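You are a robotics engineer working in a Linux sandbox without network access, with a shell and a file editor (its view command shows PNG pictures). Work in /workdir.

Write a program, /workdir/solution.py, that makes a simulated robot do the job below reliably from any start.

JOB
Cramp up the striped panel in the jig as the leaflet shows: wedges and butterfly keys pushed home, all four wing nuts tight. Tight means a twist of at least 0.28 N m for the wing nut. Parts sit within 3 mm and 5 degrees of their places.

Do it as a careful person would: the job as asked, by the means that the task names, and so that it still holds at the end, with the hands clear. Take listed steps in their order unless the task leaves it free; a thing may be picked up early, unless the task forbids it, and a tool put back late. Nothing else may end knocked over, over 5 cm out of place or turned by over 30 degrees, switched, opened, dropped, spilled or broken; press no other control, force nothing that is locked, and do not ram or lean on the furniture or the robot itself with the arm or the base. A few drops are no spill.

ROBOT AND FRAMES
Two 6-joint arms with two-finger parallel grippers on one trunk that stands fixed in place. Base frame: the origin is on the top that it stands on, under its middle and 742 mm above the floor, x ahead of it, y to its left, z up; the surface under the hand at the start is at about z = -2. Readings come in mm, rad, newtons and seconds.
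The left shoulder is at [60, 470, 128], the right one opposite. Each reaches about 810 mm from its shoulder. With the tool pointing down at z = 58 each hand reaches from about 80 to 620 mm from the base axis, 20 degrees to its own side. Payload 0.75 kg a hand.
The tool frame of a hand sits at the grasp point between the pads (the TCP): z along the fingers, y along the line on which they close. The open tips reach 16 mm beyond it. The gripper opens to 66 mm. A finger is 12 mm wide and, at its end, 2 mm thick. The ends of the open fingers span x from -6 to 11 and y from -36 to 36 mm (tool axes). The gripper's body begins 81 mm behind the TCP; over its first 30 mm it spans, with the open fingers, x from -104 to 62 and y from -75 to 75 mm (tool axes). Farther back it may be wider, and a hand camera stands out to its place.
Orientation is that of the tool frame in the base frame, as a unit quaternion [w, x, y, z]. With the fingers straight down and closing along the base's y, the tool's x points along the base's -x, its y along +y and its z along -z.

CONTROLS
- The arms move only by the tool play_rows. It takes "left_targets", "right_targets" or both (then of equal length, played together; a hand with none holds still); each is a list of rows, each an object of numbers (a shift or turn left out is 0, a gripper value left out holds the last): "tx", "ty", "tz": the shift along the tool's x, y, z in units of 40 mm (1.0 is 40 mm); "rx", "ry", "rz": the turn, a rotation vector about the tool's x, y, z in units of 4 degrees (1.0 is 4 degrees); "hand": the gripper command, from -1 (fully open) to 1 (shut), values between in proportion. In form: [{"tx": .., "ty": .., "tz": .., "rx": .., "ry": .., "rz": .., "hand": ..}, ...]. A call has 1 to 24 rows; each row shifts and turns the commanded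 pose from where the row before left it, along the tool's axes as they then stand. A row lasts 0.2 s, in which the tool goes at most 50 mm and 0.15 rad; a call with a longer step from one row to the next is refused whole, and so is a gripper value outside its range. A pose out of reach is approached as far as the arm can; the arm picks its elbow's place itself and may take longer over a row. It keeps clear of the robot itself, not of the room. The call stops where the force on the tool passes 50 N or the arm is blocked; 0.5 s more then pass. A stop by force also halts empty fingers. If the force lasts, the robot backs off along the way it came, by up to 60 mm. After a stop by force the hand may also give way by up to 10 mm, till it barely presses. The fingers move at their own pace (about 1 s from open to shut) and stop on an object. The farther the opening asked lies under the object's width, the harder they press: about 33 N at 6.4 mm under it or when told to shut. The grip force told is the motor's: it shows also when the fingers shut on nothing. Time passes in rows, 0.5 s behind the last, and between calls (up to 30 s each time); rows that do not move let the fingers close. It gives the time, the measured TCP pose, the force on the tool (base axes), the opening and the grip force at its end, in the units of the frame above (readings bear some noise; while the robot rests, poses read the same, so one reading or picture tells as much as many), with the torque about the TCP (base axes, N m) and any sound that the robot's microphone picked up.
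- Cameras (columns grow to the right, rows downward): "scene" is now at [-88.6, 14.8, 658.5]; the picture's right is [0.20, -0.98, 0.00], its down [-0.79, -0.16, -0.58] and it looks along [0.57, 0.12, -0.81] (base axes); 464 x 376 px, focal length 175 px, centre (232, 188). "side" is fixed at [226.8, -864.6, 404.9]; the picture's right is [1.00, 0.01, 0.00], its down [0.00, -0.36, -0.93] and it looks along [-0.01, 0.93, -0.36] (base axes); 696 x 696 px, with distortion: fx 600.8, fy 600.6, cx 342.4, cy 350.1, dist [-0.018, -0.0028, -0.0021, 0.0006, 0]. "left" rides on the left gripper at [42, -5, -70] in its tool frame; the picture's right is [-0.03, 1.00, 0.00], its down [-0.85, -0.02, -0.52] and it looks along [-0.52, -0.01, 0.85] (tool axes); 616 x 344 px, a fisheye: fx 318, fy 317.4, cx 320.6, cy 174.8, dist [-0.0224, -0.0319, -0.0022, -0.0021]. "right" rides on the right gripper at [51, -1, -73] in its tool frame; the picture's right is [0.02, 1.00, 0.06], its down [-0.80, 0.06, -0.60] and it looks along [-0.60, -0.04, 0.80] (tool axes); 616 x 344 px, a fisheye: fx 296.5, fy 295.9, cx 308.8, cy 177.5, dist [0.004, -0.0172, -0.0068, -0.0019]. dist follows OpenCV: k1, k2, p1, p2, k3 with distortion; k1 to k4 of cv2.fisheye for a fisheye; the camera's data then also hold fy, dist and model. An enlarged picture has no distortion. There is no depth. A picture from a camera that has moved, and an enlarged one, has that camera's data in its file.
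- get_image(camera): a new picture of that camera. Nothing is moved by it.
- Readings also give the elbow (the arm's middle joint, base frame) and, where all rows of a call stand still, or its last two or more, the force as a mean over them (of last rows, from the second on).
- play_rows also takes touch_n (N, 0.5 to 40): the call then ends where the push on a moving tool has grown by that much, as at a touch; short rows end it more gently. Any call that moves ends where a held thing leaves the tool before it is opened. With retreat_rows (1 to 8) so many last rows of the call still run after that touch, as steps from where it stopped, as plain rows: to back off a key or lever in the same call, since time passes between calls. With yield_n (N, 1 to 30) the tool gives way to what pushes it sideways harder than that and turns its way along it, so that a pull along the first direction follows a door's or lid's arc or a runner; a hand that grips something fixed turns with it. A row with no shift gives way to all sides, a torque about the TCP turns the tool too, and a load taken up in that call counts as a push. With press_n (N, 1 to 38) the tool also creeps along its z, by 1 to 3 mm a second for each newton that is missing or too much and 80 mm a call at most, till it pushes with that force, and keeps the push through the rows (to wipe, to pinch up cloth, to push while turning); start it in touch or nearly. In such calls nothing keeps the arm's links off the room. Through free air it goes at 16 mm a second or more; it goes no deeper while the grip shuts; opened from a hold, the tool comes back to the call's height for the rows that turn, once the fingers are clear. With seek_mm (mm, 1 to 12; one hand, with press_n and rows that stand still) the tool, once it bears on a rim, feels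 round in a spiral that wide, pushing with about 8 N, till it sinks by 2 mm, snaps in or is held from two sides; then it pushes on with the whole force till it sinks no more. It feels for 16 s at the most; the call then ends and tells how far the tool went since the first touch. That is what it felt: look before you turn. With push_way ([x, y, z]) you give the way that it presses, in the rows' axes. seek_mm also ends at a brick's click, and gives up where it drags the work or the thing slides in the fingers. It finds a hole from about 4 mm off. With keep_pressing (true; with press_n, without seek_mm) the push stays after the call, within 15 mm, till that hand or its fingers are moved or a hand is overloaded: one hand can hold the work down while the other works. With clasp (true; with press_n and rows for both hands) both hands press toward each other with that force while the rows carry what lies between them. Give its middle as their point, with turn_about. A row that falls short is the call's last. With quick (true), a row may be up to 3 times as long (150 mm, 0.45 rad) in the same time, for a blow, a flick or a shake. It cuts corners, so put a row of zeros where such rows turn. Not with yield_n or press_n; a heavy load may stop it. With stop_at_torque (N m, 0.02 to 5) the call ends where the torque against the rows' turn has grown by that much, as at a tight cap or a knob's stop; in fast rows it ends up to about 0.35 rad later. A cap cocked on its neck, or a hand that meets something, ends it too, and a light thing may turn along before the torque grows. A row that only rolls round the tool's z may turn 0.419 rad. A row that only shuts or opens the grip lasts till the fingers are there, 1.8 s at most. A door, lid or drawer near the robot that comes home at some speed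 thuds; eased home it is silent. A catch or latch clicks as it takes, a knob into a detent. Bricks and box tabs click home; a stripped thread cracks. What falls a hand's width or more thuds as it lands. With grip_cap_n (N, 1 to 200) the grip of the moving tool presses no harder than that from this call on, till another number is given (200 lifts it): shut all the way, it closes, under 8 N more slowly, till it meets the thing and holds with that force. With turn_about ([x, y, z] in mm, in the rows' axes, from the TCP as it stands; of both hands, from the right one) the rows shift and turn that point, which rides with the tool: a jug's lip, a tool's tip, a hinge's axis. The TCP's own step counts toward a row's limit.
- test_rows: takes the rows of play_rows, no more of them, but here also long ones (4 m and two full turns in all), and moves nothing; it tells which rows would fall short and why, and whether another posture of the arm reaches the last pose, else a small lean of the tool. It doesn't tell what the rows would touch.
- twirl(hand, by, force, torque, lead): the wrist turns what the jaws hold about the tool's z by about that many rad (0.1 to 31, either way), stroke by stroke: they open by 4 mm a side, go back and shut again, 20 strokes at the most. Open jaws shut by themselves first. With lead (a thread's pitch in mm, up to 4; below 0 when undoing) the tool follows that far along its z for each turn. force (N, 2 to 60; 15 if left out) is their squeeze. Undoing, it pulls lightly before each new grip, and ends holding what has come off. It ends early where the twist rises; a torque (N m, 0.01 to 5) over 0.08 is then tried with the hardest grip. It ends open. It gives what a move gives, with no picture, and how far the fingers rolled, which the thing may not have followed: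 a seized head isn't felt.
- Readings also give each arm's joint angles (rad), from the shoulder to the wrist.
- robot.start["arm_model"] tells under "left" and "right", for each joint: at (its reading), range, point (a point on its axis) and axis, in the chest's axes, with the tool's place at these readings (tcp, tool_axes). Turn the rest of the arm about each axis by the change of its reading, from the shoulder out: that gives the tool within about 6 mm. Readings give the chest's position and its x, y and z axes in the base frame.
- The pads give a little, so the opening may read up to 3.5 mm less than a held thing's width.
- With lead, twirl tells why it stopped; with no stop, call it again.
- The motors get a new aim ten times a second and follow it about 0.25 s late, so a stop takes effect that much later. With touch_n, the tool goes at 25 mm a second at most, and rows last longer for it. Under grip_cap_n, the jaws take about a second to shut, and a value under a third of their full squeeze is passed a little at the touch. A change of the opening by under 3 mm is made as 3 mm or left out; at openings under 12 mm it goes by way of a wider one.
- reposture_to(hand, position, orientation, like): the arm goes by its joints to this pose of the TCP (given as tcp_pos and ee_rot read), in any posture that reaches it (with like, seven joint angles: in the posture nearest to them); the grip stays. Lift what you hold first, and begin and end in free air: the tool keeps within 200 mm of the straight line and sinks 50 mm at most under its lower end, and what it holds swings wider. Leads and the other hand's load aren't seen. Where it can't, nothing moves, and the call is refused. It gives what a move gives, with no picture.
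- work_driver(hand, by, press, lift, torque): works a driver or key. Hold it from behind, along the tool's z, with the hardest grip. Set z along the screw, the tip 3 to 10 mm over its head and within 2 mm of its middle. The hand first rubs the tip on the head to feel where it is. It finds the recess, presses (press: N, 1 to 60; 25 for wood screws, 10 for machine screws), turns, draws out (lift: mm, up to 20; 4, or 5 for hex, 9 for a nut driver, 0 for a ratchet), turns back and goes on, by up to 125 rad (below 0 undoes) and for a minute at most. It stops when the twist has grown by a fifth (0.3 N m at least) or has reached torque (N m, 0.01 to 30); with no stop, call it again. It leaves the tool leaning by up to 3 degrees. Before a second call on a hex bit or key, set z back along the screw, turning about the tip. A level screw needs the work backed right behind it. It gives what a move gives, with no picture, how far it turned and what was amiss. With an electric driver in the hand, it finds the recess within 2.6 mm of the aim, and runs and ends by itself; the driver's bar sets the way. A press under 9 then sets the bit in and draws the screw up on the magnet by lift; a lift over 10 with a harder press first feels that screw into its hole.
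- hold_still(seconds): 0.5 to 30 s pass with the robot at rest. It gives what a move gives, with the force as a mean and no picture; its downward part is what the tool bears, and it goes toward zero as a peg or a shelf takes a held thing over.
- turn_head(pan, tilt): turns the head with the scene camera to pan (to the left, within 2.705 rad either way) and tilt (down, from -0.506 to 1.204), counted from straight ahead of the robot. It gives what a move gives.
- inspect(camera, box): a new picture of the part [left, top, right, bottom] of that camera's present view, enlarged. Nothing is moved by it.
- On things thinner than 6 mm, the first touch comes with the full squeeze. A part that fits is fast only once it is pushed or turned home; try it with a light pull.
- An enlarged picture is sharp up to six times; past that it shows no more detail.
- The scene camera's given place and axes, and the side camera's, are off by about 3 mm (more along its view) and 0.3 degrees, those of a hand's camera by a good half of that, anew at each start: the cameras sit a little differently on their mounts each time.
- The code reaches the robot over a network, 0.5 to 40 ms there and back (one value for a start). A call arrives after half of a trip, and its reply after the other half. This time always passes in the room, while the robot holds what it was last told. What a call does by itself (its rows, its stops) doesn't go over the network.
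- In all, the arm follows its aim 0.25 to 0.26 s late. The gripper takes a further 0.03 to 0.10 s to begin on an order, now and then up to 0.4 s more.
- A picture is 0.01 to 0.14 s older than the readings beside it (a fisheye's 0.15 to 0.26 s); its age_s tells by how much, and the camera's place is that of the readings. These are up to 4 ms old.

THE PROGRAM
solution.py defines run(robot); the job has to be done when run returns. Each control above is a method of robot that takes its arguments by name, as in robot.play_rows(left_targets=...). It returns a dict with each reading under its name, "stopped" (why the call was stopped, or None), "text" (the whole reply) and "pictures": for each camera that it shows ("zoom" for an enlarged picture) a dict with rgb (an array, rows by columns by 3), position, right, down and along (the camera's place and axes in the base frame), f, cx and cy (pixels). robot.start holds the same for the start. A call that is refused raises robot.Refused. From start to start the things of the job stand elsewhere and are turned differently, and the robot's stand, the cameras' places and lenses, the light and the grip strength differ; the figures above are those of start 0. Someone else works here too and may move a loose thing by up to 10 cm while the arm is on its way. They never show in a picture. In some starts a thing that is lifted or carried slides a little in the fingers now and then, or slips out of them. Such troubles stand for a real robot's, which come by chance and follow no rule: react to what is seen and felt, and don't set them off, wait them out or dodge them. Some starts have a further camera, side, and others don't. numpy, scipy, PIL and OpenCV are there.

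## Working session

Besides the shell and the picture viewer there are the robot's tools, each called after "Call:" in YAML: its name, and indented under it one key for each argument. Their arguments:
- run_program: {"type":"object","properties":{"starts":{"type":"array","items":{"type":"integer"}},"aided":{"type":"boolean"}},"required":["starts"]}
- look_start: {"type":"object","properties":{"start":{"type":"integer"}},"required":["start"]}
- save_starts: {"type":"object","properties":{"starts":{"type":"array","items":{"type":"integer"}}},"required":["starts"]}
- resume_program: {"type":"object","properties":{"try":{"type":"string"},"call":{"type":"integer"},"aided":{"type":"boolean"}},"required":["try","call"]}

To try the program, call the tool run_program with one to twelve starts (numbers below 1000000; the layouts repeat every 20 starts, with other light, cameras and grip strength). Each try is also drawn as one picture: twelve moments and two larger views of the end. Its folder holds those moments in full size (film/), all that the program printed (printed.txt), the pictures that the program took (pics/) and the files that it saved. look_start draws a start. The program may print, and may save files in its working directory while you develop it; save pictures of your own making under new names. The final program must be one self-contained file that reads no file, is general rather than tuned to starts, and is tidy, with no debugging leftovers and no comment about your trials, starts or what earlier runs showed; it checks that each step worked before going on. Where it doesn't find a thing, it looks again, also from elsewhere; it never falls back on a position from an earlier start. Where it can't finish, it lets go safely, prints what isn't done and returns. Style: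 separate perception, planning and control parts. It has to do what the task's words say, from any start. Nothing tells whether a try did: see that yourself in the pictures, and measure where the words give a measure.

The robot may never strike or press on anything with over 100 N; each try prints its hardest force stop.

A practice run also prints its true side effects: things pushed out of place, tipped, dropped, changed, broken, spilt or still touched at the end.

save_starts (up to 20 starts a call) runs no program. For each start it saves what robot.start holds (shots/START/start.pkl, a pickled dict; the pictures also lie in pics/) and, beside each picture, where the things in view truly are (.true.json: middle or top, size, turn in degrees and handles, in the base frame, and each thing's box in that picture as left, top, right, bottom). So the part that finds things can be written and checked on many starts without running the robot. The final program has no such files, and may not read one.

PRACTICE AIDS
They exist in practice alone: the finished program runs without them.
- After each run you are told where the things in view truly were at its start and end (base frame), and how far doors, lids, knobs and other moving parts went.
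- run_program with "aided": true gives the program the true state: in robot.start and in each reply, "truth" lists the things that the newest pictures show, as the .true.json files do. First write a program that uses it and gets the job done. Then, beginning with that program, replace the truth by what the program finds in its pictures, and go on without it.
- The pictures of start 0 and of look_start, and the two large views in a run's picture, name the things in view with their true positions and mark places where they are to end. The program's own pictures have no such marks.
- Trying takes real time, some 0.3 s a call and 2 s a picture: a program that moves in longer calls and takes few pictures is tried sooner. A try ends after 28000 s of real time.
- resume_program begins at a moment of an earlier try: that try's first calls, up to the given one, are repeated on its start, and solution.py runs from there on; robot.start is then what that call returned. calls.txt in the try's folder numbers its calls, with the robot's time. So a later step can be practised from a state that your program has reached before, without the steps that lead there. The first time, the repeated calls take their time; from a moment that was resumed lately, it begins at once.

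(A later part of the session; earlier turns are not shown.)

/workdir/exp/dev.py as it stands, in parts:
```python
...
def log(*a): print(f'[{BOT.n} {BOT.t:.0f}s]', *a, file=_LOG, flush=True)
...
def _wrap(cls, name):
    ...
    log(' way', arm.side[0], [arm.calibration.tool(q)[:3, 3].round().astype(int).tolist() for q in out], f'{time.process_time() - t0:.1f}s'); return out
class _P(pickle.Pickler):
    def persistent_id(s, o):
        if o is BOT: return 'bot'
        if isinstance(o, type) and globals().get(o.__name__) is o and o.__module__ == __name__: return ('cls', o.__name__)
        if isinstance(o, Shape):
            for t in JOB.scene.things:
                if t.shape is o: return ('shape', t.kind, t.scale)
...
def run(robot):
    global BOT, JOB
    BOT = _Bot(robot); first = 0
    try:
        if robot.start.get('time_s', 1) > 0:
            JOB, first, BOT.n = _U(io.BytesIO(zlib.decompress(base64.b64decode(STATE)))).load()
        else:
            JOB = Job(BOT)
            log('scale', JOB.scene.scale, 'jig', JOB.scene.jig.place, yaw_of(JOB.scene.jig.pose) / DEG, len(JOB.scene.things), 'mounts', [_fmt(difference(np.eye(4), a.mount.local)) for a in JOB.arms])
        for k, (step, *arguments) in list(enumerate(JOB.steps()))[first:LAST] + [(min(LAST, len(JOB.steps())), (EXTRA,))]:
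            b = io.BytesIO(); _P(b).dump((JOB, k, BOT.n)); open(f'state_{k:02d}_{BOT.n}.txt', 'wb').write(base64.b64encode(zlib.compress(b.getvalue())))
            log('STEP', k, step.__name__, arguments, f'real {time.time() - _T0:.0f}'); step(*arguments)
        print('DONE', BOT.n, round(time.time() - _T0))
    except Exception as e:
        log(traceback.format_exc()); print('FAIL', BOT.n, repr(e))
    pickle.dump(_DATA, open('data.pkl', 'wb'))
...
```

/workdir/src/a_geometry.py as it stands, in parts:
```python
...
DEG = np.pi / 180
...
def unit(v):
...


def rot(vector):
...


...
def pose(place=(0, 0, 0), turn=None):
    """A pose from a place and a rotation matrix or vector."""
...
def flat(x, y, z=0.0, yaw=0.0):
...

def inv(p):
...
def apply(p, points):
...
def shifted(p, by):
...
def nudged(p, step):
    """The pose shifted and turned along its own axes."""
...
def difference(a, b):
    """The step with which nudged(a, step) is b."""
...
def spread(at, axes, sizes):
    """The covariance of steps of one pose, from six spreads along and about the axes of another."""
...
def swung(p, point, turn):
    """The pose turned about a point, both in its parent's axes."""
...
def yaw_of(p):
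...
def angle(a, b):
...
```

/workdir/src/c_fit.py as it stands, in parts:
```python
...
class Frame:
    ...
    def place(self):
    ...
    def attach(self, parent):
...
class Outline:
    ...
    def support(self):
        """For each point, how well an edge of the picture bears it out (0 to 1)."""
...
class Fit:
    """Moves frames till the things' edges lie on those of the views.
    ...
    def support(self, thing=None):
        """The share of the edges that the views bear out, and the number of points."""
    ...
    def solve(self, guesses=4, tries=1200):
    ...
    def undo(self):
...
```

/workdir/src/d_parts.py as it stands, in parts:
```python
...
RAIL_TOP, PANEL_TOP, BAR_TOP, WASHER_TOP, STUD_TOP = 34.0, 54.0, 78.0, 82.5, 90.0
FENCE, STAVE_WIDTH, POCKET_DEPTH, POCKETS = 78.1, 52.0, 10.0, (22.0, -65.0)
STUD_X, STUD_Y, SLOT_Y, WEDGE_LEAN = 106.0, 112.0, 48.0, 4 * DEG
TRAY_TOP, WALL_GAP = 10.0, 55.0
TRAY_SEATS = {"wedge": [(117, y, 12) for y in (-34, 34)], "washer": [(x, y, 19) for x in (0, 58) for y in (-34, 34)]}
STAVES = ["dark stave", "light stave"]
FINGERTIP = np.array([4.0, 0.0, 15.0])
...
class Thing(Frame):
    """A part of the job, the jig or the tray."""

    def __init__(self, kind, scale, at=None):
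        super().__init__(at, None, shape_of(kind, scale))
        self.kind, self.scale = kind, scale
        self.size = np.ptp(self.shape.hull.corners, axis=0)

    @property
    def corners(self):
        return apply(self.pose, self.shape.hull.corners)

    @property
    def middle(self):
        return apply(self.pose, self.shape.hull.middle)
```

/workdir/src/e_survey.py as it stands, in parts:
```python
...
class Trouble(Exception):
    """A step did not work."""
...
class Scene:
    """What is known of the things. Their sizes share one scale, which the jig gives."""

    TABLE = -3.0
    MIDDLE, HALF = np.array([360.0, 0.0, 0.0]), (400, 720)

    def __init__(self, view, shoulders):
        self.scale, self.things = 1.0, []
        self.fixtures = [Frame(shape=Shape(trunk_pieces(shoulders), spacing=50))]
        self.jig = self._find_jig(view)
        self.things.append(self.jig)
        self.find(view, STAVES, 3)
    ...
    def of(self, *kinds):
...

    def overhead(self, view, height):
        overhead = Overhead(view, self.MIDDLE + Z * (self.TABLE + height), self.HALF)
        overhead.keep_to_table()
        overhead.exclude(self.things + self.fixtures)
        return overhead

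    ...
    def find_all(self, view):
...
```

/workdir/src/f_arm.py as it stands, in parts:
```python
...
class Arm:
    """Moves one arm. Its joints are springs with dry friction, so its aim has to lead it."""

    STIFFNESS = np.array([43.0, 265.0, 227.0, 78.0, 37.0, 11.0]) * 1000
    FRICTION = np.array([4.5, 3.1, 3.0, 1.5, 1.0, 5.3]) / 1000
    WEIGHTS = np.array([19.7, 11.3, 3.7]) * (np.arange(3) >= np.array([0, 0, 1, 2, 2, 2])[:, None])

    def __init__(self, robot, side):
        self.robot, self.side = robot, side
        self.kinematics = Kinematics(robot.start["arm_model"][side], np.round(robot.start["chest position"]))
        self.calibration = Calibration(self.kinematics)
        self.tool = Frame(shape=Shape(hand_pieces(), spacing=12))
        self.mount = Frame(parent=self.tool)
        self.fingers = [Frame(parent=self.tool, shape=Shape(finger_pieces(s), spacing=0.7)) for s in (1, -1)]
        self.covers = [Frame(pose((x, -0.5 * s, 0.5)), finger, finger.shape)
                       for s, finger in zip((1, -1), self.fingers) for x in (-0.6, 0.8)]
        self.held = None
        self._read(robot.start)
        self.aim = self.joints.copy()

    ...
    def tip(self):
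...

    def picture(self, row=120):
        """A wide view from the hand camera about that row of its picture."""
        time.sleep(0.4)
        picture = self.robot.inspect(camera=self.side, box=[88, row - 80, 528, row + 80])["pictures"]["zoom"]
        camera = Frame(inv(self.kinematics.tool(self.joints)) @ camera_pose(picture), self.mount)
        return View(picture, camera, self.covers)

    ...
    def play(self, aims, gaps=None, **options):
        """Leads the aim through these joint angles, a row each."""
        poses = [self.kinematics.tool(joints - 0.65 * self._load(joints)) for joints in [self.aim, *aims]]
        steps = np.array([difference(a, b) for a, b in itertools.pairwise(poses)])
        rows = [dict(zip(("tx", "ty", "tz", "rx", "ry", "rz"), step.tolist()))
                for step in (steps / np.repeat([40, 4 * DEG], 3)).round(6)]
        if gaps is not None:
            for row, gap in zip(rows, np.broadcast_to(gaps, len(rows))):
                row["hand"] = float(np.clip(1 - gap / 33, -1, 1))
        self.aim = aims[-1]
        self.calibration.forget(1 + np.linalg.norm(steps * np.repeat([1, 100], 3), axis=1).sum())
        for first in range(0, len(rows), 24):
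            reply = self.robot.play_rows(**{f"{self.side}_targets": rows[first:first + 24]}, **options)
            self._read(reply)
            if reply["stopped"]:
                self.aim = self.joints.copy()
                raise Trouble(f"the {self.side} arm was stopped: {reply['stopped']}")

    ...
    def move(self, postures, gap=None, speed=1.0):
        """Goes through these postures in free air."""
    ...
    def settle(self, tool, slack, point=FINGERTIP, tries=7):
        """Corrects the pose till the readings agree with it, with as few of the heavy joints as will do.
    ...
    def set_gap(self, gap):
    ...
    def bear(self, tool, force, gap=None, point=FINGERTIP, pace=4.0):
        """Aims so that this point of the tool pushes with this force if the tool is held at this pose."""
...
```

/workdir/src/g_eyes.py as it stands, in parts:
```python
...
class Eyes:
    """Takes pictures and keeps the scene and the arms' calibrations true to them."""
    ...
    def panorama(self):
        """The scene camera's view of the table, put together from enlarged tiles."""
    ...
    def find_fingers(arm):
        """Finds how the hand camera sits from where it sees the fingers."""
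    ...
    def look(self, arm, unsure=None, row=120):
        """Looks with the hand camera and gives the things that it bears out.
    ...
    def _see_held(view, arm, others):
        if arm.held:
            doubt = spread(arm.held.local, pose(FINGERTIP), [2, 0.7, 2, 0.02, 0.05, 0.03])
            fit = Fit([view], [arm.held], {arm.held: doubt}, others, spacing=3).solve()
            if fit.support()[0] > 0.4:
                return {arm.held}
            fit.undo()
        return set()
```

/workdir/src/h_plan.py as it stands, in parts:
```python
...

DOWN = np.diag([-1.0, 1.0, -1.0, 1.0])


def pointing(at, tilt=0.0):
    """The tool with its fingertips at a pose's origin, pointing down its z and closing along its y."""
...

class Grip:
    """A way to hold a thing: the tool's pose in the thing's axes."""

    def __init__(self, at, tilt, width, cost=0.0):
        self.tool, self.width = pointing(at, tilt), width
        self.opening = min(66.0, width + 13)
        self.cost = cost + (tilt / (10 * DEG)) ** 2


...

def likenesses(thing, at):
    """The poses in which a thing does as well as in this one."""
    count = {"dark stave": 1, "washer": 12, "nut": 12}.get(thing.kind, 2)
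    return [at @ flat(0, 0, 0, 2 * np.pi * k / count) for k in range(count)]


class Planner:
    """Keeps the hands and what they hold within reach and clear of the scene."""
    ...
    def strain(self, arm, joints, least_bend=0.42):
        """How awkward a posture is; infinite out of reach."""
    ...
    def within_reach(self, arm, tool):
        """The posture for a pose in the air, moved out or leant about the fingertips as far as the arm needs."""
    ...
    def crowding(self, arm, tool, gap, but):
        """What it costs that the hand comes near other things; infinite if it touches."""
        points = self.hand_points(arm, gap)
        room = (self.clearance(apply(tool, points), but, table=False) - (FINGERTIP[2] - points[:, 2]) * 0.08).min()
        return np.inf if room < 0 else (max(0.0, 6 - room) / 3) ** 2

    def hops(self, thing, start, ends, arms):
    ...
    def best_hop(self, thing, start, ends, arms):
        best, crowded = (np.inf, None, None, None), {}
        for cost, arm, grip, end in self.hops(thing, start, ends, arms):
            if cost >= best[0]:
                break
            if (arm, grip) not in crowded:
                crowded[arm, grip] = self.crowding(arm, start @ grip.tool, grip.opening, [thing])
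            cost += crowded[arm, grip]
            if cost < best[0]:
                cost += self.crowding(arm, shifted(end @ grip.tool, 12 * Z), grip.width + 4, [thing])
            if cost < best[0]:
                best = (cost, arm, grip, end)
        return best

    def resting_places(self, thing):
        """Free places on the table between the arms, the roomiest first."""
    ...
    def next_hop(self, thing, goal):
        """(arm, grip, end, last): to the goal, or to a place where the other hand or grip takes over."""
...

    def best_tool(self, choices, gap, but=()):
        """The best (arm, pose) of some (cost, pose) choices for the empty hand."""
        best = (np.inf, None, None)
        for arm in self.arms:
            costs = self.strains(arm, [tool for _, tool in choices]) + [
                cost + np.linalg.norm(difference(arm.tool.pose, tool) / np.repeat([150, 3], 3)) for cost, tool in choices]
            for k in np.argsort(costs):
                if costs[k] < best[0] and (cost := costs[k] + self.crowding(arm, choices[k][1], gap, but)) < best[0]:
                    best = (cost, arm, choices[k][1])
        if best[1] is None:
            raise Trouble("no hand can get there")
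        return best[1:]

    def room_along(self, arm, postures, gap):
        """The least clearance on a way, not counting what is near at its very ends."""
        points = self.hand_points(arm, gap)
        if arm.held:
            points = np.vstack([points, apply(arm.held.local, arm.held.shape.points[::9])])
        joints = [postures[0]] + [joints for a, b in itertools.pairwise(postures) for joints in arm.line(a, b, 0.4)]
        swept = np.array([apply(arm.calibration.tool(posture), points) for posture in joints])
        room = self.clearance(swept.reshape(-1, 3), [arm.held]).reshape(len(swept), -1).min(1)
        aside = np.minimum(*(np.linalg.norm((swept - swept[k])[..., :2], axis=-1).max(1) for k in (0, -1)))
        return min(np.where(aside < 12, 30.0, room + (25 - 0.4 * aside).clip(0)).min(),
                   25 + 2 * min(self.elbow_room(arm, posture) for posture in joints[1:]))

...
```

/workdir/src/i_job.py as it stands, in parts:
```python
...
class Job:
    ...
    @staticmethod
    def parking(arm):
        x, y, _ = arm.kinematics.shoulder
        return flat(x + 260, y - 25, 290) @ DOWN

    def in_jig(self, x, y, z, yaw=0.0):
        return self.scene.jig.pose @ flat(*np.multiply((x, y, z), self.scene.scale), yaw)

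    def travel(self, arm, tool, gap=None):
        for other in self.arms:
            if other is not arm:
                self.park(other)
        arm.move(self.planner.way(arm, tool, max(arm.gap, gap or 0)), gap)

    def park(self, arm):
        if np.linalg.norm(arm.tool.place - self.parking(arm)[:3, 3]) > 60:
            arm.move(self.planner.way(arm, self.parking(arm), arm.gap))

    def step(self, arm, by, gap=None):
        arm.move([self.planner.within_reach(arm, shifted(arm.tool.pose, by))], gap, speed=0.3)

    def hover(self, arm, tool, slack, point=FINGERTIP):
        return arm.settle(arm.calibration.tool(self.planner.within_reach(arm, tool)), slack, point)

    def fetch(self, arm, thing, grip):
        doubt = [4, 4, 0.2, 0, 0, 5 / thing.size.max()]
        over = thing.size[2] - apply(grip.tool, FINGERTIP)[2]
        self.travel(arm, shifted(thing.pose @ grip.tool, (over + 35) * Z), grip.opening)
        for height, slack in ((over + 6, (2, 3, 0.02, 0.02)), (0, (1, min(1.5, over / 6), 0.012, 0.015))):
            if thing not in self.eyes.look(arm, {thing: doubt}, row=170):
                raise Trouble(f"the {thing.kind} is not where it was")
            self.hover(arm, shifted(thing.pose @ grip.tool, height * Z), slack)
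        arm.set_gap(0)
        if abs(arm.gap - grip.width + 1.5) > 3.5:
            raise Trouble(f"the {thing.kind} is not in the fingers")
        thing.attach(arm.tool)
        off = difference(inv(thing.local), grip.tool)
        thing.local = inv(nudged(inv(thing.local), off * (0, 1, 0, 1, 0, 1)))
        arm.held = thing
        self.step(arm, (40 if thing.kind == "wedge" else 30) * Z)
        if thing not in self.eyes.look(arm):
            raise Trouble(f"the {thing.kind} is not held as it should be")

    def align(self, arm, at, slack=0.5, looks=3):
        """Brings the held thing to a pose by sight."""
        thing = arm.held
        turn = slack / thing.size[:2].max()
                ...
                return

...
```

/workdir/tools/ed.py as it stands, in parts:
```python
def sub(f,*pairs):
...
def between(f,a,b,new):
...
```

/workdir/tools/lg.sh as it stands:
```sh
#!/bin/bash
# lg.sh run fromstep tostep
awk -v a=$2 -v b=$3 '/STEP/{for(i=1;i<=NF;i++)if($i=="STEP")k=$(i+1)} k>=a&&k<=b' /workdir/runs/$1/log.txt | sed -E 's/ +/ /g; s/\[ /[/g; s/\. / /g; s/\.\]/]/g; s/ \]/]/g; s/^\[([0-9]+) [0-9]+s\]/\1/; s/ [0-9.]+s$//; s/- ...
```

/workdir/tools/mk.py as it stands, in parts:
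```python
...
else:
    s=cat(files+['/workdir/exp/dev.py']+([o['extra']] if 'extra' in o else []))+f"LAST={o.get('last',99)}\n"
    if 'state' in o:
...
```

```bash
cd /workdir && tools/lg.sh 018_start2 12 12 220 | grep -E "RES|nut |held|bear|TEXT" | sed -E 's/look r dtool \[[^]]*\] seen [0-9]+//' | cut -c1-150 | tail -n +5
```

```text
656  jig 0.71/581 held 0.81/149 [0.1 0.1 0.3 -0.1 -0.2 0.2] injig [105.7 -112.2 92.7 -0.4 -0.3 -149.7]
657 bear [0 0 -2] off [-0.1 -0.2 -0.6] [-0.1 0.1 0.1] F [6.1 3.8 7.8] gap 37.8
658 bear [0 0 -4] off [-1 -0.1 -0.5] [-0.1 -0.1 -0] F [-4.9 -2.2 6.1] gap 37.8
659 bear [0 0 -4] off [0.9 -0.2 -0.6] [0.1 -0.1 -0] F [9.8 5.8 10.9] gap 37.8
660 bear [0 0 -4] off [-0.2 -1.1 -0.6] [0 0 -0] F [-8.6 -6.1 3.7] gap 37.8
661 bear [0 0 -4] off [-0.1 0.7 -0.6] [0.1 0.1 -0.2] F [7.6 6.1 11.3] gap 37.8
662 bear [0 0 -6] off [-0.1 -0.2 -0.6] [0.1 0.1 0.1] F [-2.6 -2.2 8.2] gap 37.8
662 RES down 0 -1.6321198056246402
663  jig 0.71/588 held 0.85/150 [-0.1 -0.2 -0.1 -0.5 0.1 -0] injig [105.9 -112 88.2 0.1 0.7 -150.1]
664 bear [0 0 -4] off [-0.1 -0.1 -0.4] [-0.1 -0.1 0.1] F [-8.7 -6.3 4.1] gap 37.8
664 RES turned -1.8598666011017713
665  jig 0.71/593 held 0.82/149 [0 0.2 0 -0.3 0.1 -0.1] injig [105.9 -112.1 88.2 0 0.6 -150.2]
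666 bear [0 0 5] off [2.3 1.4 5.7] [0.4 -0.2 0.4] F [3.7 1.4 -4.2] gap 37.8
666 RES pulled 4.193342690382792
667  jig 0.72/583 held 0.81/154 [-0.1 -0.3 0 -0.1 -0.1 0.2] injig [108.6 -110.5 94.1 0.5 0.4 -150.2]
668  jig 0.73/586 held 0.81/154 [0 0 0 0 0.1 -0] injig [108.6 -110.5 94.1 0.6 0.4 -150.2]
673  jig 0.71/587 held 0.81/152 [0 0.2 -0.2 -0.1 0 0.1] injig [106 -112.6 93.2 -0.6 -0.1 -150.4]
675 bear [0 0 -2] off [0 -0.2 -0.7] [-0.2 -0.2 -0.1] F [5.5 3.1 5.1] gap 37.8
676 bear [0 0 -4] off [-1 -0.2 -0.8] [-0.2 -0.2 0] F [-0.7 -0.6 6.9] gap 37.8
677 bear [0 0 -4] off [1.1 -0.1 -0.8] [0 -0.1 -0.1] F [9.1 5.6 10.9] gap 37.8
678 bear [0 0 -4] off [0.1 -1.1 -0.8] [-0.1 -0.1 -0] F [-8.4 -5 2.6] gap 37.8
679 bear [0 0 -4] off [0.1 0.8 -0.9] [0 0 -0] F [8 5.7 9] gap 37.8
680 bear [0 0 -6] off [0.1 -0.3 -0.9] [0.1 0 -0.1] F [0.8 1.3 8.8] gap 37.8
680 RES down 15 -1.9029065847587958
681  jig 0.70/594 held 0.83/148 [0.2 -0.4 0.1 -0.4 0.2 -0.2] injig [105.9 -112 88.3 0.3 0.6 -150.2]
682 bear [0 0 -4] off [-0.2 -0.1 -0.6] [-0.4 0.1 -0.4] F [-10.3 -6.6 1.1] gap 37.8
682 RES turned -2.1411509226883823
683  jig 0.70/629 held 0.79/152 [-0.2 0 0.2 -0.4 0.7 -0.2] injig [105.9 -112.1 88.1 0.3 0.7 -164.8]
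684 bear [0 0 5] off [-0.2 -0.2 -0.2] [0.1 -0.3 0.2] F [-14.6 -9.2 -17.9] gap 37.8
684 RES pulled -1.6801408843198402
685  jig 0.71/633 held 0.78/152 [0.2 0 0.1 -0.1 0.1 0.1] injig [105.9 -112.2 88.2 0.2 0.6 -165.1]
686 bear [0 0 15] off [-0.2 -0.3 -0.2] [0.1 -0.3 0.2] F [-11.8 -8.4 -28.9] gap 37.8
686 RES pulled hard -1.65915302285552
687  jig 0.71/630 held 0.78/150 [-0.2 0 -0.1 -0.2 0.2 -0.1] injig [105.9 -112.2 88.2 0.4 0.8 -165.3]
688 bear [16.1 11.8 -0] off [-0.2 0.3 -0.7] [0.1 -0.4 0.3] F [-35.5 -26.1 6.8] gap 37.8
689  jig 0.71/632 held 0.81/147 [0.1 -0.1 -0.2 -0.1 0.1 0] injig [105.9 -112.2 87.8 0.3 0.7 -165.3]
690 bear [0 0 0] off [-0.3 -0.5 -1] [0 0.1 -0.1] F [-13.4 -9.2 -4.2] gap 37.8
693  jig 0.71/644 nut 0.81/125 [-0.3 -0.3 0.3 -0.7 0 0] injig [105.8 -112.1 87.8 -0.1 0.8 -164.9]
```

```bash
cd /workdir && git init -q . 2>/dev/null; cp -r src /tmp/src_old; cat > src/i_hands.py <<'EOF'
from h_plan import *
# ======================================================================================
# CONTROL: what the hands can do, guided by sight
# ======================================================================================


class Hands:
    """Fetches, puts, pushes and turns things, with one arm at work and the other parked."""

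    def __init__(self, robot):
        self.arms = [Arm(robot, side) for side in ("left", "right")]
        for arm in self.arms:
            arm.move([arm.calibration.joints(parking(arm))], 66)
            Eyes.find_fingers(arm)
        self.eyes = Eyes(robot, self.arms)
        self.scene = self.eyes.scene
        self.planner = Planner(self.scene, self.arms)

    # ---- through the air

    def travel(self, arm, tool, gap=None):
        for other in self.arms:
            if other is not arm:
                self.park(other)
        arm.move(self.planner.way(arm, tool, max(arm.gap, gap or 0)), gap)

    def park(self, arm):
        if np.linalg.norm(arm.tool.place - parking(arm)[:3, 3]) > 60:
            arm.move(self.planner.way(arm, parking(arm), arm.gap))

    def lift(self, arm, by):
        arm.move([self.planner.within_reach(arm, shifted(arm.tool.pose, by * Z))], speed=0.3)

    def hover(self, arm, tool, slack):
        arm.settle(arm.calibration.tool(self.planner.within_reach(arm, tool)), slack)

    def clear(self):
        """Puts down what is held and takes both hands out of the way."""
        for arm in self.arms:
            if arm.held and not arm.holding:
                self.scene.lose(arm.held)
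                arm.held = None
            if arm.tip[2] < 130:
                self.lift(arm, 50)
            if arm.held:
                self.put_down(arm, self.planner.place_to_leave(arm))
            self.park(arm)

    # ---- looking

    def sight(self, thing, doubt):
        """Looks at a thing from close by, if need be from other sides too; tells whether it is there."""
        over = np.r_[thing.middle[:2], thing.corners[:, 2].max() + 25]
        arm = min(self.arms, key=lambda arm: np.linalg.norm(arm.tip - over))
        if np.linalg.norm(arm.tip - over) < 50 and thing in self.eyes.look(arm, {thing: doubt}):
            return True
        for yaw in (0, np.pi / 2):
            arm, tool = self.planner.best_tool(flat(*over, yaw_of(thing.pose) + yaw), 50)
            self.travel(arm, tool, 50)
            if thing in self.eyes.look(arm, {thing: doubt}):
                return True
        return False

    def see_held(self, arm):
        if arm.held not in self.eyes.look(arm) and arm.held not in self.eyes.look(arm, row=170):
            raise Trouble(f"the {arm.held.kind} is not held as it should be")

    # ---- fetching

    def fetch(self, arm, thing, grip):
        doubt = spread(thing.pose, pose(thing.middle), [4, 4, 0.2, 0, 0, 5 / thing.size.max()])
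        over = thing.corners[:, 2].max() - apply(thing.pose @ grip.tool, FINGERTIP)[2]
        self.travel(arm, shifted(thing.pose @ grip.tool, (over + 35) * Z), self.planner.opening(arm, thing, thing.pose, grip)[1])
        for height, slack in ((over + 6, (2, 3, 0.02, 0.02)), (0, (1, min(1.5, over / 6), 0.012, 0.015))):
            if thing not in self.eyes.look(arm, {thing: doubt}, row=170):
                self.scene.lose(thing)
                raise Trouble(f"the {thing.kind} is not where it was")
            self.hover(arm, shifted(thing.pose @ grip.tool, height * Z), slack)
        arm.set_gap(0)
        if abs(arm.gap - grip.width + 1.5) > 3.5:
            arm.set_gap(grip.width + 8)
            raise Trouble(f"the {thing.kind} is not in the fingers")
        arm.take(thing)
        off = difference(inv(thing.local), grip.tool)
        thing.local = inv(nudged(inv(thing.local), off * (0, 1, 0, 1, 0, 1)))
        self.lift(arm, 40 if thing.kind == "wedge" else 30)
        self.see_held(arm)

    def bring(self, thing, goal):
        """Picks a thing up in a grip that can take it to the goal; gives the arm and the pose to end in."""
        for _ in range(3):
            arm, grip, end, last = self.planner.next_hop(thing, goal)
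            self.fetch(arm, thing, grip)
            if last:
                return arm, end
            self.put_down(arm, end)
        raise Trouble(f"the {thing.kind} can't be brought to its place")

    # ---- putting

    def carry(self, arm, at):
        self.travel(arm, at @ inv(arm.held.local))

    def align(self, arm, at, slack=0.5):
        """Brings the held thing to a pose by sight."""
        thing = arm.held
        turn = slack / thing.size[:2].max()
        slacks = np.array([slack, 1.2, min(0.02, max(0.006, 2 * turn)), max(0.004, turn)])
        for _ in range(3):
            self.see_held(arm)
            before = thing.place
            arm.settle(at @ inv(thing.local), slacks, thing.local[:3, 3])
            if np.linalg.norm(thing.place - before) < 4 * slack:
                return

    @staticmethod
    def lower(arm, at, force, pace=4.0):
        """Bears down on the held thing at a pose."""
        arm.bear(at @ inv(arm.held.local), -force * Z, point=arm.held.local[:3, 3], pace=pace)

    def work_down(self, arm, at, forces, enough):
        """Bears down with one force after another, wiggling, till the held thing is at most so high over a pose."""
        thing, bias = arm.held, np.zeros(3)
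        for k, force in enumerate(forces):
            self.lower(arm, shifted(at, bias + 1.2 * min(k, 1) * rot(2.4 * k * Z)[0]), force, pace=3)
            if k % 3 == 2:
                self.see_held(arm)
            off = thing.place - at[:3, 3]
            if off[2] < enough:
                return True
            bias = (bias - 0.6 * off * (1, 1, 0)).clip(-3, 3)
        return False

    def insert(self, arm, end, depth, most):
        """Feeds the held thing into or onto its place, which it meets so high above its end."""
        self.carry(arm, end @ pose((depth + 25) * Z))
        for _ in range(4):
            self.align(arm, end @ pose((depth + 3) * Z))
            if self.work_down(arm, end @ pose((depth - 1) * Z), np.linspace(3, most, 9), -2.2):
                return
            self.lift(arm, 8)
        raise Trouble(f"the {arm.held.kind} does not go in")

    def release(self, arm, at=None):
        """Lets go of the held thing, which is taken to stay where it is or to come to rest at a pose."""
        thing, arm.held = arm.held, None
        thing.attach(None)
        thing.pose = thing.pose if at is None else at
        arm.set_gap(arm.gap + 7)
        self.lift(arm, 30)

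    def put_down(self, arm, at):
        self.carry(arm, shifted(at, 35 * Z))
        self.eyes.look(arm)
        self.hover(arm, shifted(at, 10 * Z) @ inv(arm.held.local), (2, 2, 0.02, 0.03))
        self.lower(arm, at, 3)
        self.release(arm, shifted(at, (arm.held.place - at[:3, 3]) * (1, 1, 0)))

    # ---- pushing and turning

    def push(self, thing, touch, way, force, run=7.0):
        """Pushes a thing with the shut fingertips, which set off so far before the pose where they are to end."""
        arm, start = self.planner.best_tool(shifted(touch, -run * way), 0, [thing])
        self.travel(arm, shifted(start, 30 * Z), 0)
        self.eyes.look(arm)
        arm.settle(start, (1.5, 1, 0.02, 0.03))
        arm.bear(shifted(start, run * way), force * way)
        arm.bear(shifted(start, (run - 5) * way), 0 * way, pace=10)
        arm.move([self.planner.within_reach(arm, shifted(arm.tool.pose, 30 * Z))], speed=0.3)

    def fork(self, nut):
        """Brings open fingers down on both sides of a nut, ready to turn it; gives the arm."""
        arm, tool = self.planner.fork(nut)
        wide = nut.size[0] + 12
        if np.linalg.norm(arm.tip - apply(tool, FINGERTIP)) > 8:
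            self.travel(arm, shifted(tool, 35 * Z), wide)
            self.eyes.look(arm)
            self.hover(arm, shifted(tool, 20 * Z), (2, 3, 0.03, 0.1))
        else:
            arm.move([arm.calibration.joints(tool)])
        arm.settle(tool, (1.5, 2, 0.03, 0.1))
        if nut not in self.eyes.look(arm, {nut: [0.3, 0.3, 1.5, 0.01, 0.01, 0.4]}):
            raise Trouble("a nut is not to be seen on its stud")
        arm.settle(self.planner.fork(nut, [arm])[1], (1, 1.5, 0.03, 0.1))
        return arm

    def unfork(self, arm):
        self.lift(arm, 35)

    @staticmethod
    def stroke(arm, nut, by, twist):
        """Drives a nut by its wings so far, or till the wrist reads that twist; tells whether it did."""
        start, first = arm.tool.pose, arm.joints[5]
        hub = apply(start, FINGERTIP)
        end, done = min(by + FORK_PLAY, ROLL_RANGE - first), 0.0
        lead = arm.aim - arm.joints
        arm.set_gap(16 * nut.scale + 4.5)
        while done < end - 0.01 and arm.twist < twist:
            step = 0.42 if arm.twist < 0.25 else 0.1
            turns = np.linspace(done, min(done + step, end), 4)[1:]
            arm.play([arm.calibration.joints(swung(start, hub, start[:3, 2] * turn)) + lead for turn in turns])
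            done = turns[-1]
        tight = arm.twist >= twist
        nut.pose = nut.pose @ flat(0, 0, -PITCH * (turned := max(0, done - FORK_PLAY)) / (2 * np.pi), -turned)
        arm.move([arm.calibration.joints(swung(start, hub, start[:3, 2] * (done - 0.25)))])
        arm.set_gap(nut.size[0] + 12)
        return tight
EOF
git rm -q --cached src/i_job.py 2>/dev/null; rm src/i_job.py; cat > src/j_job.py <<'EOF'
from i_hands import *
# ======================================================================================
# THE JOB: the leaflet's steps, each checked and, if need be, done again
# ======================================================================================


class Job:
    def __init__(self, robot):
        self.hands = Hands(robot)
        self.eyes, self.scene, self.planner = self.hands.eyes, self.hands.scene, self.hands.planner
        self.seats = seats_of(self.scene.jig)

    def steps(self):
        staves, wedges, keys, bars, washers, nuts = self.seats
        stages = [(self.lay_stave, staves), (self.line_up, staves), (self.drive_wedge, wedges), (self.set_key, keys),
                  (self.push_home, keys), (self.slip_on, bars + washers), (self.start_nut, nuts), (self.run_down, nuts),
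                  (self.tighten, nuts[::-1] + nuts[1:]), (self.push_home, keys + wedges)]
        return [(step, seat) for step, seats in stages for seat in seats]

    def do(self):
        steps = self.steps()
        for k, (step, seat) in enumerate(steps):
            try:
                self.attempt(step, seat)
            except Trouble as trouble:
                left = dict.fromkeys(f"{step.__name__.replace('_', ' ')} ({seat.kind})" for step, seat in steps[k:])
                print(f"Stopped, because {trouble}. Not done: {', '.join(left)}.")
                break
        self.hands.clear()

    def attempt(self, step, seat, tries=4):
        for left in reversed(range(tries)):
            try:
                return step(seat)
            except Trouble:
                if not left:
                    raise
            self.hands.clear()

    # ---- finding and checking

    def loose(self, kind):
        seated = [seat.thing for seats in self.seats for seat in seats]
        return [thing for thing in self.scene.of(kind) if thing not in seated]

    def bring(self, seat, goal):
        if not self.loose(seat.kind):
            self.hands.clear()
            self.scene.find_all(self.eyes.panorama())
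        if not self.loose(seat.kind):
            raise Trouble(f"no loose {seat.kind} is to be seen")
        return self.hands.bring(self.planner.handiest(self.loose(seat.kind), goal), goal)

    def leave(self, arm, seat, at=None):
        seat.thing = arm.held
        self.hands.release(arm, at)

    def check(self, seat, slack, doubt=(1, 1, 2, 0.01, 0.01, 0.01)):
        """Sees that a part is within so much (x, y, z) of its seat; gives how far it is off."""
        thing = seat.thing
        if not self.hands.sight(thing, doubt):
            self.scene.lose(thing)
        elif (np.abs(seat.offset) < slack).all() and seat.lean < 6 * DEG:
            return seat.offset
        seat.thing = None
        raise Trouble(f"the {seat.kind} is not in its place")

    # ---- the steps

    def lay_stave(self, seat):
        """Lays a stave a little short of its place, for the finger's sake, and pushes it up."""
        hands, scale, way = self.hands, self.scene.scale, self.scene.jig.pose[:3, 0]
        if not seat.thing:
            last = seat is self.seats[0][-1]
            arm, end = self.bring(seat, shifted(seat.pose, -way * scale * (2.3 if last else 10)))
            hands.carry(arm, shifted(end, 45 * Z))
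            hands.align(arm, shifted(end, 24 * Z), 0.8)
            hands.lower(arm, shifted(end, 8 * last * Z), 0 if last else 1)
            self.leave(arm, seat, end)
        for _ in range(3):
            short = -self.check(seat, (20, 4, 6), (1, 3, 2, 0.02, 0.01, 0.01))[0]
            if short < 0.8:
                return
            touch = pose(seat.pose[:3, 3], self.scene.jig.pose[:3, :3]) @ flat(-STAVE_WIDTH / 2 * scale - 5, 0, 20 * scale - 8)
            hands.push(seat.thing, touch, way, 5, short + 7)
            seat.thing.pose = shifted(seat.thing.pose, short * way)
        raise Trouble("a stave does not close up")

    def line_up(self, seat):
        """Pushes a stave endwise against a side rail, so that the pockets face each other squarely."""
        scale, jig = self.scene.scale, self.scene.jig
        way = -np.copysign(1, jig.place[1] * jig.pose[1, 1]) * jig.pose[:3, 1]
        self.hands.push(seat.thing, shifted(seat.pose, (20 * scale - 5) * Z - (140 * scale + 5) * way), way, 4)

    def drive_wedge(self, seat):
        self.drive_in(seat, PANEL_TOP - WEDGE_HOME, 5, 25)

    def set_key(self, seat):
        self.drive_in(seat, POCKET_DEPTH, 12, 15)

    def drive_in(self, seat, depth, feed, force):
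        hands = self.hands
        if not seat.thing:
            arm, end = self.bring(seat, seat.pose)
            hands.insert(arm, end, depth * self.scene.scale, feed)
            hands.work_down(arm, end, (3, 6, 9), 3)
            hands.lower(arm, end, force, pace=8)
            hands.lower(arm, arm.held.pose, 2, pace=10)
            self.leave(arm, seat)
        self.push_home(seat)

    def push_home(self, seat):
        thing = seat.thing
        for force in (18, 26, 0):
            high = self.check(seat, (3, 3, 12))[2]
            if high < (1.2 if force else 2.5):
                return
            if force:
                self.hands.push(thing, thing.pose @ pose((thing.size[2] - high) * Z), -Z, force, high + 6)
                thing.pose = shifted(thing.pose, -high * Z)
        raise Trouble(f"the {seat.kind} does not go home")

    def slip_on(self, seat):
        hands = self.hands
        if not seat.thing:
            arm, end = self.bring(seat, seat.pose)
            hands.insert(arm, end, STUD_TOP * self.scene.scale + self.scene.jig.place[2] - end[2, 3], 5)
            hands.work_down(arm, end, (2, 3, 4, 6, 8, 10), 3)
            hands.lower(arm, end, 10 if seat.kind == "bar" else 1)
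            hands.lower(arm, arm.held.pose, 1)
            self.leave(arm, seat, end)
        self.check(seat, (3, 3, 4))

    def start_nut(self, seat):
        """Sets a nut on its stud and turns it till the thread holds it against a light pull."""
        hands = self.hands
        if not seat.thing:
            arm, end = self.bring(seat, shifted(seat.pose, (THREAD_TOP - WASHER_TOP) * self.scene.scale * Z))
            before, after = (end @ flat(0, 0, 0, yaw * DEG) for yaw in (12, -24))
            hands.carry(arm, shifted(before, 25 * Z))
            for _ in range(4):
                hands.align(arm, shifted(before, 5 * Z))
                hands.work_down(arm, shifted(before, 0.7 * Z), np.linspace(2, 6, 6), -0.2)
                for at, force in ((before, 4), (after, 4), (after, -4)):
                    hands.lower(arm, at, force)
                if arm.held.place[2] - end[2, 3] < 1.8:
                    break
            else:
                raise Trouble("a nut does not take on its thread")
            hands.lower(arm, after, 1)
            self.leave(arm, seat, after)
        self.check(seat, (2, 2, 8), (0.5, 0.5, 2, 0.01, 0.01, 0.3))

    def run_down(self, seat):
        """Turns a nut till it nearly bears: alone on its bar, it would tip that up."""
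        nut = seat.thing
        for _ in range(16):
            arm = self.hands.fork(nut)
            by = (seat.offset[2] - 0.5) / PITCH * 2 * np.pi
            if by < 1 or self.hands.stroke(arm, nut, by, SNUG):
                return self.hands.unfork(arm)
        raise Trouble("a nut does not run down")

    def tighten(self, seat):
        nut = seat.thing
        for _ in range(8):
            arm = self.hands.fork(nut)
            if self.hands.stroke(arm, nut, 2 * np.pi, TIGHT):
                self.hands.unfork(arm)
                return self.check(seat, (2, 2, 2.5), (0.5, 0.5, 2, 0.01, 0.01, 0.3))
        raise Trouble("a nut does not get tight")


def run(robot):
    try:
        job = Job(robot)
    except Trouble as trouble:
        print(f"Nothing is done, because {trouble}.")
    else:
        job.do()
EOF
python - <<'EOF'
import sys;sys.path.insert(0,'tools')
from ed import *
sub('src/d_parts.py',("TRAY_TOP, WALL_GAP","WEDGE_HOME, THREAD_TOP, PITCH = 21.5, 88.2, 1.25\nSNUG, TIGHT = 0.35, 0.62\nTRAY_TOP, WALL_GAP"))
open('src/d_parts.py','a').write('''

class Seat:
    """A place in the jig, and the part that has been put there."""

    def __init__(self, jig, kind, place, yaw=0.0, lean=0.0):
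        self.jig, self.kind, self.thing = jig, kind, None
        self.pose = jig.pose @ pose(np.multiply(place, jig.scale), -lean * Y) @ flat(0, 0, 0, yaw)

    @property
    def offset(self):
        """How far the part is off, along the jig's axes."""
        return (self.thing.place - self.pose[:3, 3]) @ self.jig.pose[:3, :3]

    @property
    def lean(self):
        return angle(self.thing.pose[:3, 2], self.pose[:3, 2])


def seats_of(jig):
    """The seats of the staves, wedges, keys, bars, washers and nuts, in the leaflet's order."""
    quarter = np.pi / 2
    studs = [(x, y) for y in (STUD_Y, -STUD_Y) for x in (STUD_X, -STUD_X)]
    return ([Seat(jig, STAVES[row % 2], (FENCE - (row + 0.5) * STAVE_WIDTH, 0, RAIL_TOP), -quarter if row else quarter)
             for row in range(3)],
            [Seat(jig, "wedge", (-81.4, y, WEDGE_HOME), quarter, WEDGE_LEAN) for y in (SLOT_Y, -SLOT_Y)],
            [Seat(jig, "key", (FENCE + (side - 3) * STAVE_WIDTH / 2, side * y, PANEL_TOP - POCKET_DEPTH), quarter)
             for side in (1, -1) for y in POCKETS],
            [Seat(jig, "bar", (0, y, PANEL_TOP)) for y in (STUD_Y, -STUD_Y)],
            [Seat(jig, "washer", (x, y, BAR_TOP)) for x, y in studs],
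            [Seat(jig, "nut", (x, y, WASHER_TOP)) for x, y in studs])
''')
sub('src/e_survey.py',("TABLE = -3.0","TABLE = -2.0"),('''    def overhead(self, view, height):''','''    def lose(self, thing):
        thing.attach(None)
        self.things.remove(thing)

    def overhead(self, view, height):'''))
sub('src/f_arm.py',("37.0, 11.0])","37.0, 25.0])"),("        self.held = None\n","        self.held, self.held_gap = None, 0.0\n"),
('''    def picture(self, row=120):''','''    @property
    def twist(self):
        """With how much (N m) the wrist turns clockwise, its own friction included."""
        return -self.moment @ self.kinematics.tool(self.joints)[:3, 2]

    @property
    def holding(self):
        return self.held is not None and self.gap > self.held_gap / 3

    def take(self, thing):
        thing.attach(self.tool)
        self.held, self.held_gap = thing, self.gap

    def picture(self, row=120):'''),
('''            reply = self.robot.play_rows(**{f"{self.side}_targets": rows[first:first + 24]}, **options)
''','''            try:
                reply = self.robot.play_rows(**{f"{self.side}_targets": rows[first:first + 24]}, **options)
            except self.robot.Refused as refusal:
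                reply = dict(self.robot.hold_still(seconds=0.5), stopped=str(refusal))
'''))
between('src/g_eyes.py',"        if arm.held:\n            doubt = spread","        return set()",'''        for width in (1, 3) if arm.holding else ():
            doubt = spread(arm.held.local, pose(FINGERTIP), np.array([2, 0.7, 2, 0.02, 0.05, 0.03]) * width)
            fit = Fit([view], [arm.held], {arm.held: doubt}, others, spacing=3).solve(4 * width)
            if fit.support()[0] > 0.4:
                return {arm.held}
            fit.undo()
''')
f='src/h_plan.py'
between(f,"class Grip:","def likenesses",'''def parking(arm):
    x, y, _ = arm.kinematics.shoulder
    return flat(x + 260, y - 25, 290) @ DOWN


class Grip:
    """A way to hold a thing: the tool's pose in the thing's axes."""

    def __init__(self, at, tilt, width, cost=0.0):
        self.tool, self.width = pointing(at, tilt), width
        self.cost = cost + (tilt / (10 * DEG)) ** 2


def grips_of(thing):
    scale = thing.scale
    across, along = (0, np.pi), (np.pi / 2, -np.pi / 2)
    yaws, width, heights, offsets = {
        "key": (across, 38, [14], [0]),
        "wedge": (along, 30, [54], [0]),
        "bar": (across, 28, [10, 15], [0, 25, -25, 50, -50]),
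        "washer": (np.arange(12) * np.pi / 6, 24, [-1.5, 0.3], [0]),
        "nut": (along, 39, [5], [0]),
    }.get(thing.kind, (across, STAVE_WIDTH, [11.5], [0, 42, -42]))
    return [Grip(flat(offset * scale, 0, height * scale, yaw), tilt * DEG, width * scale, (offset / 15) ** 2 + 3 * k)
            for yaw in yaws for offset in offsets for k, height in enumerate(heights)
            for tilt in (0, 6, -6, 12, -12, 18, -18, 25, -25)]


''')
sub(f,("DOWN = np.diag([-1.0, 1.0, -1.0, 1.0])","DOWN = np.diag([-1.0, 1.0, -1.0, 1.0])\nROLL_RANGE, FORK_PLAY = 2.75, 25 * DEG"),
("        return np.inf if room < 0 else (max(0.0, 6 - room) / 3) ** 2\n",
'''        return np.inf if room < -3 else (max(0.0, 6 - room) / 3) ** 2 + 15 * max(0.0, -room)

    def opening(self, arm, thing, at, grip):
        """(cost, gap) with which the fingers best come down round a thing at a pose."""
        if apply(at @ grip.tool, FINGERTIP)[2] < self.scene.TABLE - 0.7:
            return np.inf, 0.0
        return min((cost + self.crowding(arm, at @ grip.tool, gap, [thing]), gap)
                   for cost, gap in ((0, min(66.0, grip.width + 13)), (2, grip.width + 7)))
'''),
("self.crowding(arm, start @ grip.tool, grip.opening, [thing])","self.opening(arm, thing, start, grip)[0]"))
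between(f,"    def best_tool(","    def room_along",'''    def handiest(self, things, goal):
        """The thing that is easiest to pick up; of dark staves, which fit one way round, one that lies so."""
        return min(things, key=lambda thing: self.best_hop(thing, thing.pose, [thing.pose], self.arms)[0]
                   + (thing.kind == "dark stave") * angle(thing.pose[:3, 0], goal[:3, 0]))

    def place_to_leave(self, arm):
        """A pose on the table for the held thing."""
        thing = arm.held
        ends = [end for place in self.resting_places(thing) for end in likenesses(thing, place)]
        strains = self.strains(arm, [end @ inv(thing.local) for end in ends]) if ends else [np.inf]
        if min(strains) == np.inf:
            raise Trouble(f"there is no place to put the {thing.kind}")
        return ends[np.argmin(strains)]

    def best_tool(self, at, gap, but=()):
        """The best (arm, pose) for an empty hand that has its fingertips at a pose and closes along its y."""
        best = (np.inf, None, None)
        tilts = np.tile([0, 10, -10, 20, -20], 2)
        tools = [pointing(at @ flat(0, 0, 0, np.pi * (k < 5)), tilt * DEG) for k, tilt in enumerate(tilts)]
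        for arm in self.arms:
            costs = self.strains(arm, tools) + (tilts / 10) ** 2 + [
                np.linalg.norm(difference(arm.tool.pose, tool) / np.repeat([150, 3], 3)) for tool in tools]
            for k in np.argsort(costs):
                if costs[k] < best[0] and (cost := costs[k] + self.crowding(arm, tools[k], gap, but)) < best[0]:
                    best = (cost, arm, tools[k])
        if best[1] is None:
            raise Trouble("no hand can get there")
        return best[1:]

    def fork(self, nut, arms=None):
        """The (arm, pose) with the fingers just behind a nut's wings and the wrist wound back."""
        choices, wings = [], apply(nut.pose, 14 * nut.scale * Z)
        for arm, lean in itertools.product(arms or self.arms, range(0, 22, 3)):
            hinge = unit(np.cross(wings - arm.kinematics.shoulder, Z))
            tools = [swung(pointing(flat(*wings - 8 * Z, yaw_of(nut.pose) + yaw + FORK_PLAY)), wings, hinge * lean * DEG)
                     for yaw in (-np.pi / 4, 3 * np.pi / 4)]
            joints, tool = min(((arm.calibration.joints(tool), tool) for tool in tools),
                               key=lambda choice: (choice[0][5] + ROLL_RANGE) % (2 * np.pi))
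            choices.append((self.strain(arm, np.r_[joints[:5], 0]) + (lean / 8) ** 2 - 0.1 * joints[2], arm, tool))
        cost, arm, tool = min(choices, key=lambda choice: choice[0])
        if cost == np.inf:
            raise Trouble("no hand can turn a nut")
        return arm, tool

''')
sub('exp/dev.py',("for a in JOB.arms]","for a in JOB.hands.arms]"),
("log('STEP', k, step.__name__, arguments, f'real {time.time() - _T0:.0f}'); step(*arguments)",
 "log('STEP', k, step.__name__, [(a.kind, (difference(JOB.scene.jig.pose, a.pose)[:2] / JOB.scene.scale).round()) for a in arguments], f'real {time.time() - _T0:.0f}'); JOB.attempt(_noted(step), *arguments) if arguments else step()"),
("        print('DONE'","        JOB.hands.clear(); print('DONE'"),
("class _P(pickle.Pickler):",'''def _noted(step):
    def f(seat):
        try: return step(seat)
        except Trouble as e:
            log('TROUBLE', e); print('TROUBLE', BOT.n, step.__name__, str(e)[:120]); raise
    return f
@_wrap(Job, 'check')
def _(old, self, seat, *a, **k):
    out = old(self, seat, *a, **k); log('CHECK', seat.kind, out.round(1), round(seat.lean / DEG, 1)); return out
_stroke = Hands.stroke
def _st(arm, nut, by, twist):
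    n = len(_DATA); out = _stroke(arm, nut, by, twist); P = [d for d in _DATA[n:] if d[0] == 'play']
    log('STROKE', round(by, 2), out, 'lean', round(angle(arm.tool.pose[:3, 2], -Z) / DEG), ' '.join(f'{d[6][5]:.2f}:{-d[8] @ arm.kinematics.tool(d[6])[:3, 2]:.2f}' for d in P[:-1]), 'F', max(np.linalg.norm(d[7]) for d in P).round(), 'gap', P[-3][9]); return out
Hands.stroke = staticmethod(_st)
class _P(pickle.Pickler):'''))
EOF
cat tools/ed.py; sed -n '/def _see_held/,$p' src/g_eyes.py; python tools/mk.py && python -c "import solution"
```

```text
def sub(f,*pairs):
    f='/workdir/'+f;s=open(f).read()
    for a,b in pairs:
        assert s.count(a)==1,(f,s.count(a),a);s=s.replace(a,b)
    open(f,'w').write(s)
def between(f,a,b,new):
    f='/workdir/'+f;s=open(f).read();i=s.index(a);j=s.index(b,i+1) if b else len(s);open(f,'w').write(s[:i]+new+s[j:])
    def _see_held(view, arm, others):
        for width in (1, 3) if arm.holding else ():
            doubt = spread(arm.held.local, pose(FINGERTIP), np.array([2, 0.7, 2, 0.02, 0.05, 0.03]) * width)
            fit = Fit([view], [arm.held], {arm.held: doubt}, others, spacing=3).solve(4 * width)
            if fit.support()[0] > 0.4:
                return {arm.held}
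            fit.undo()
        return set()
```

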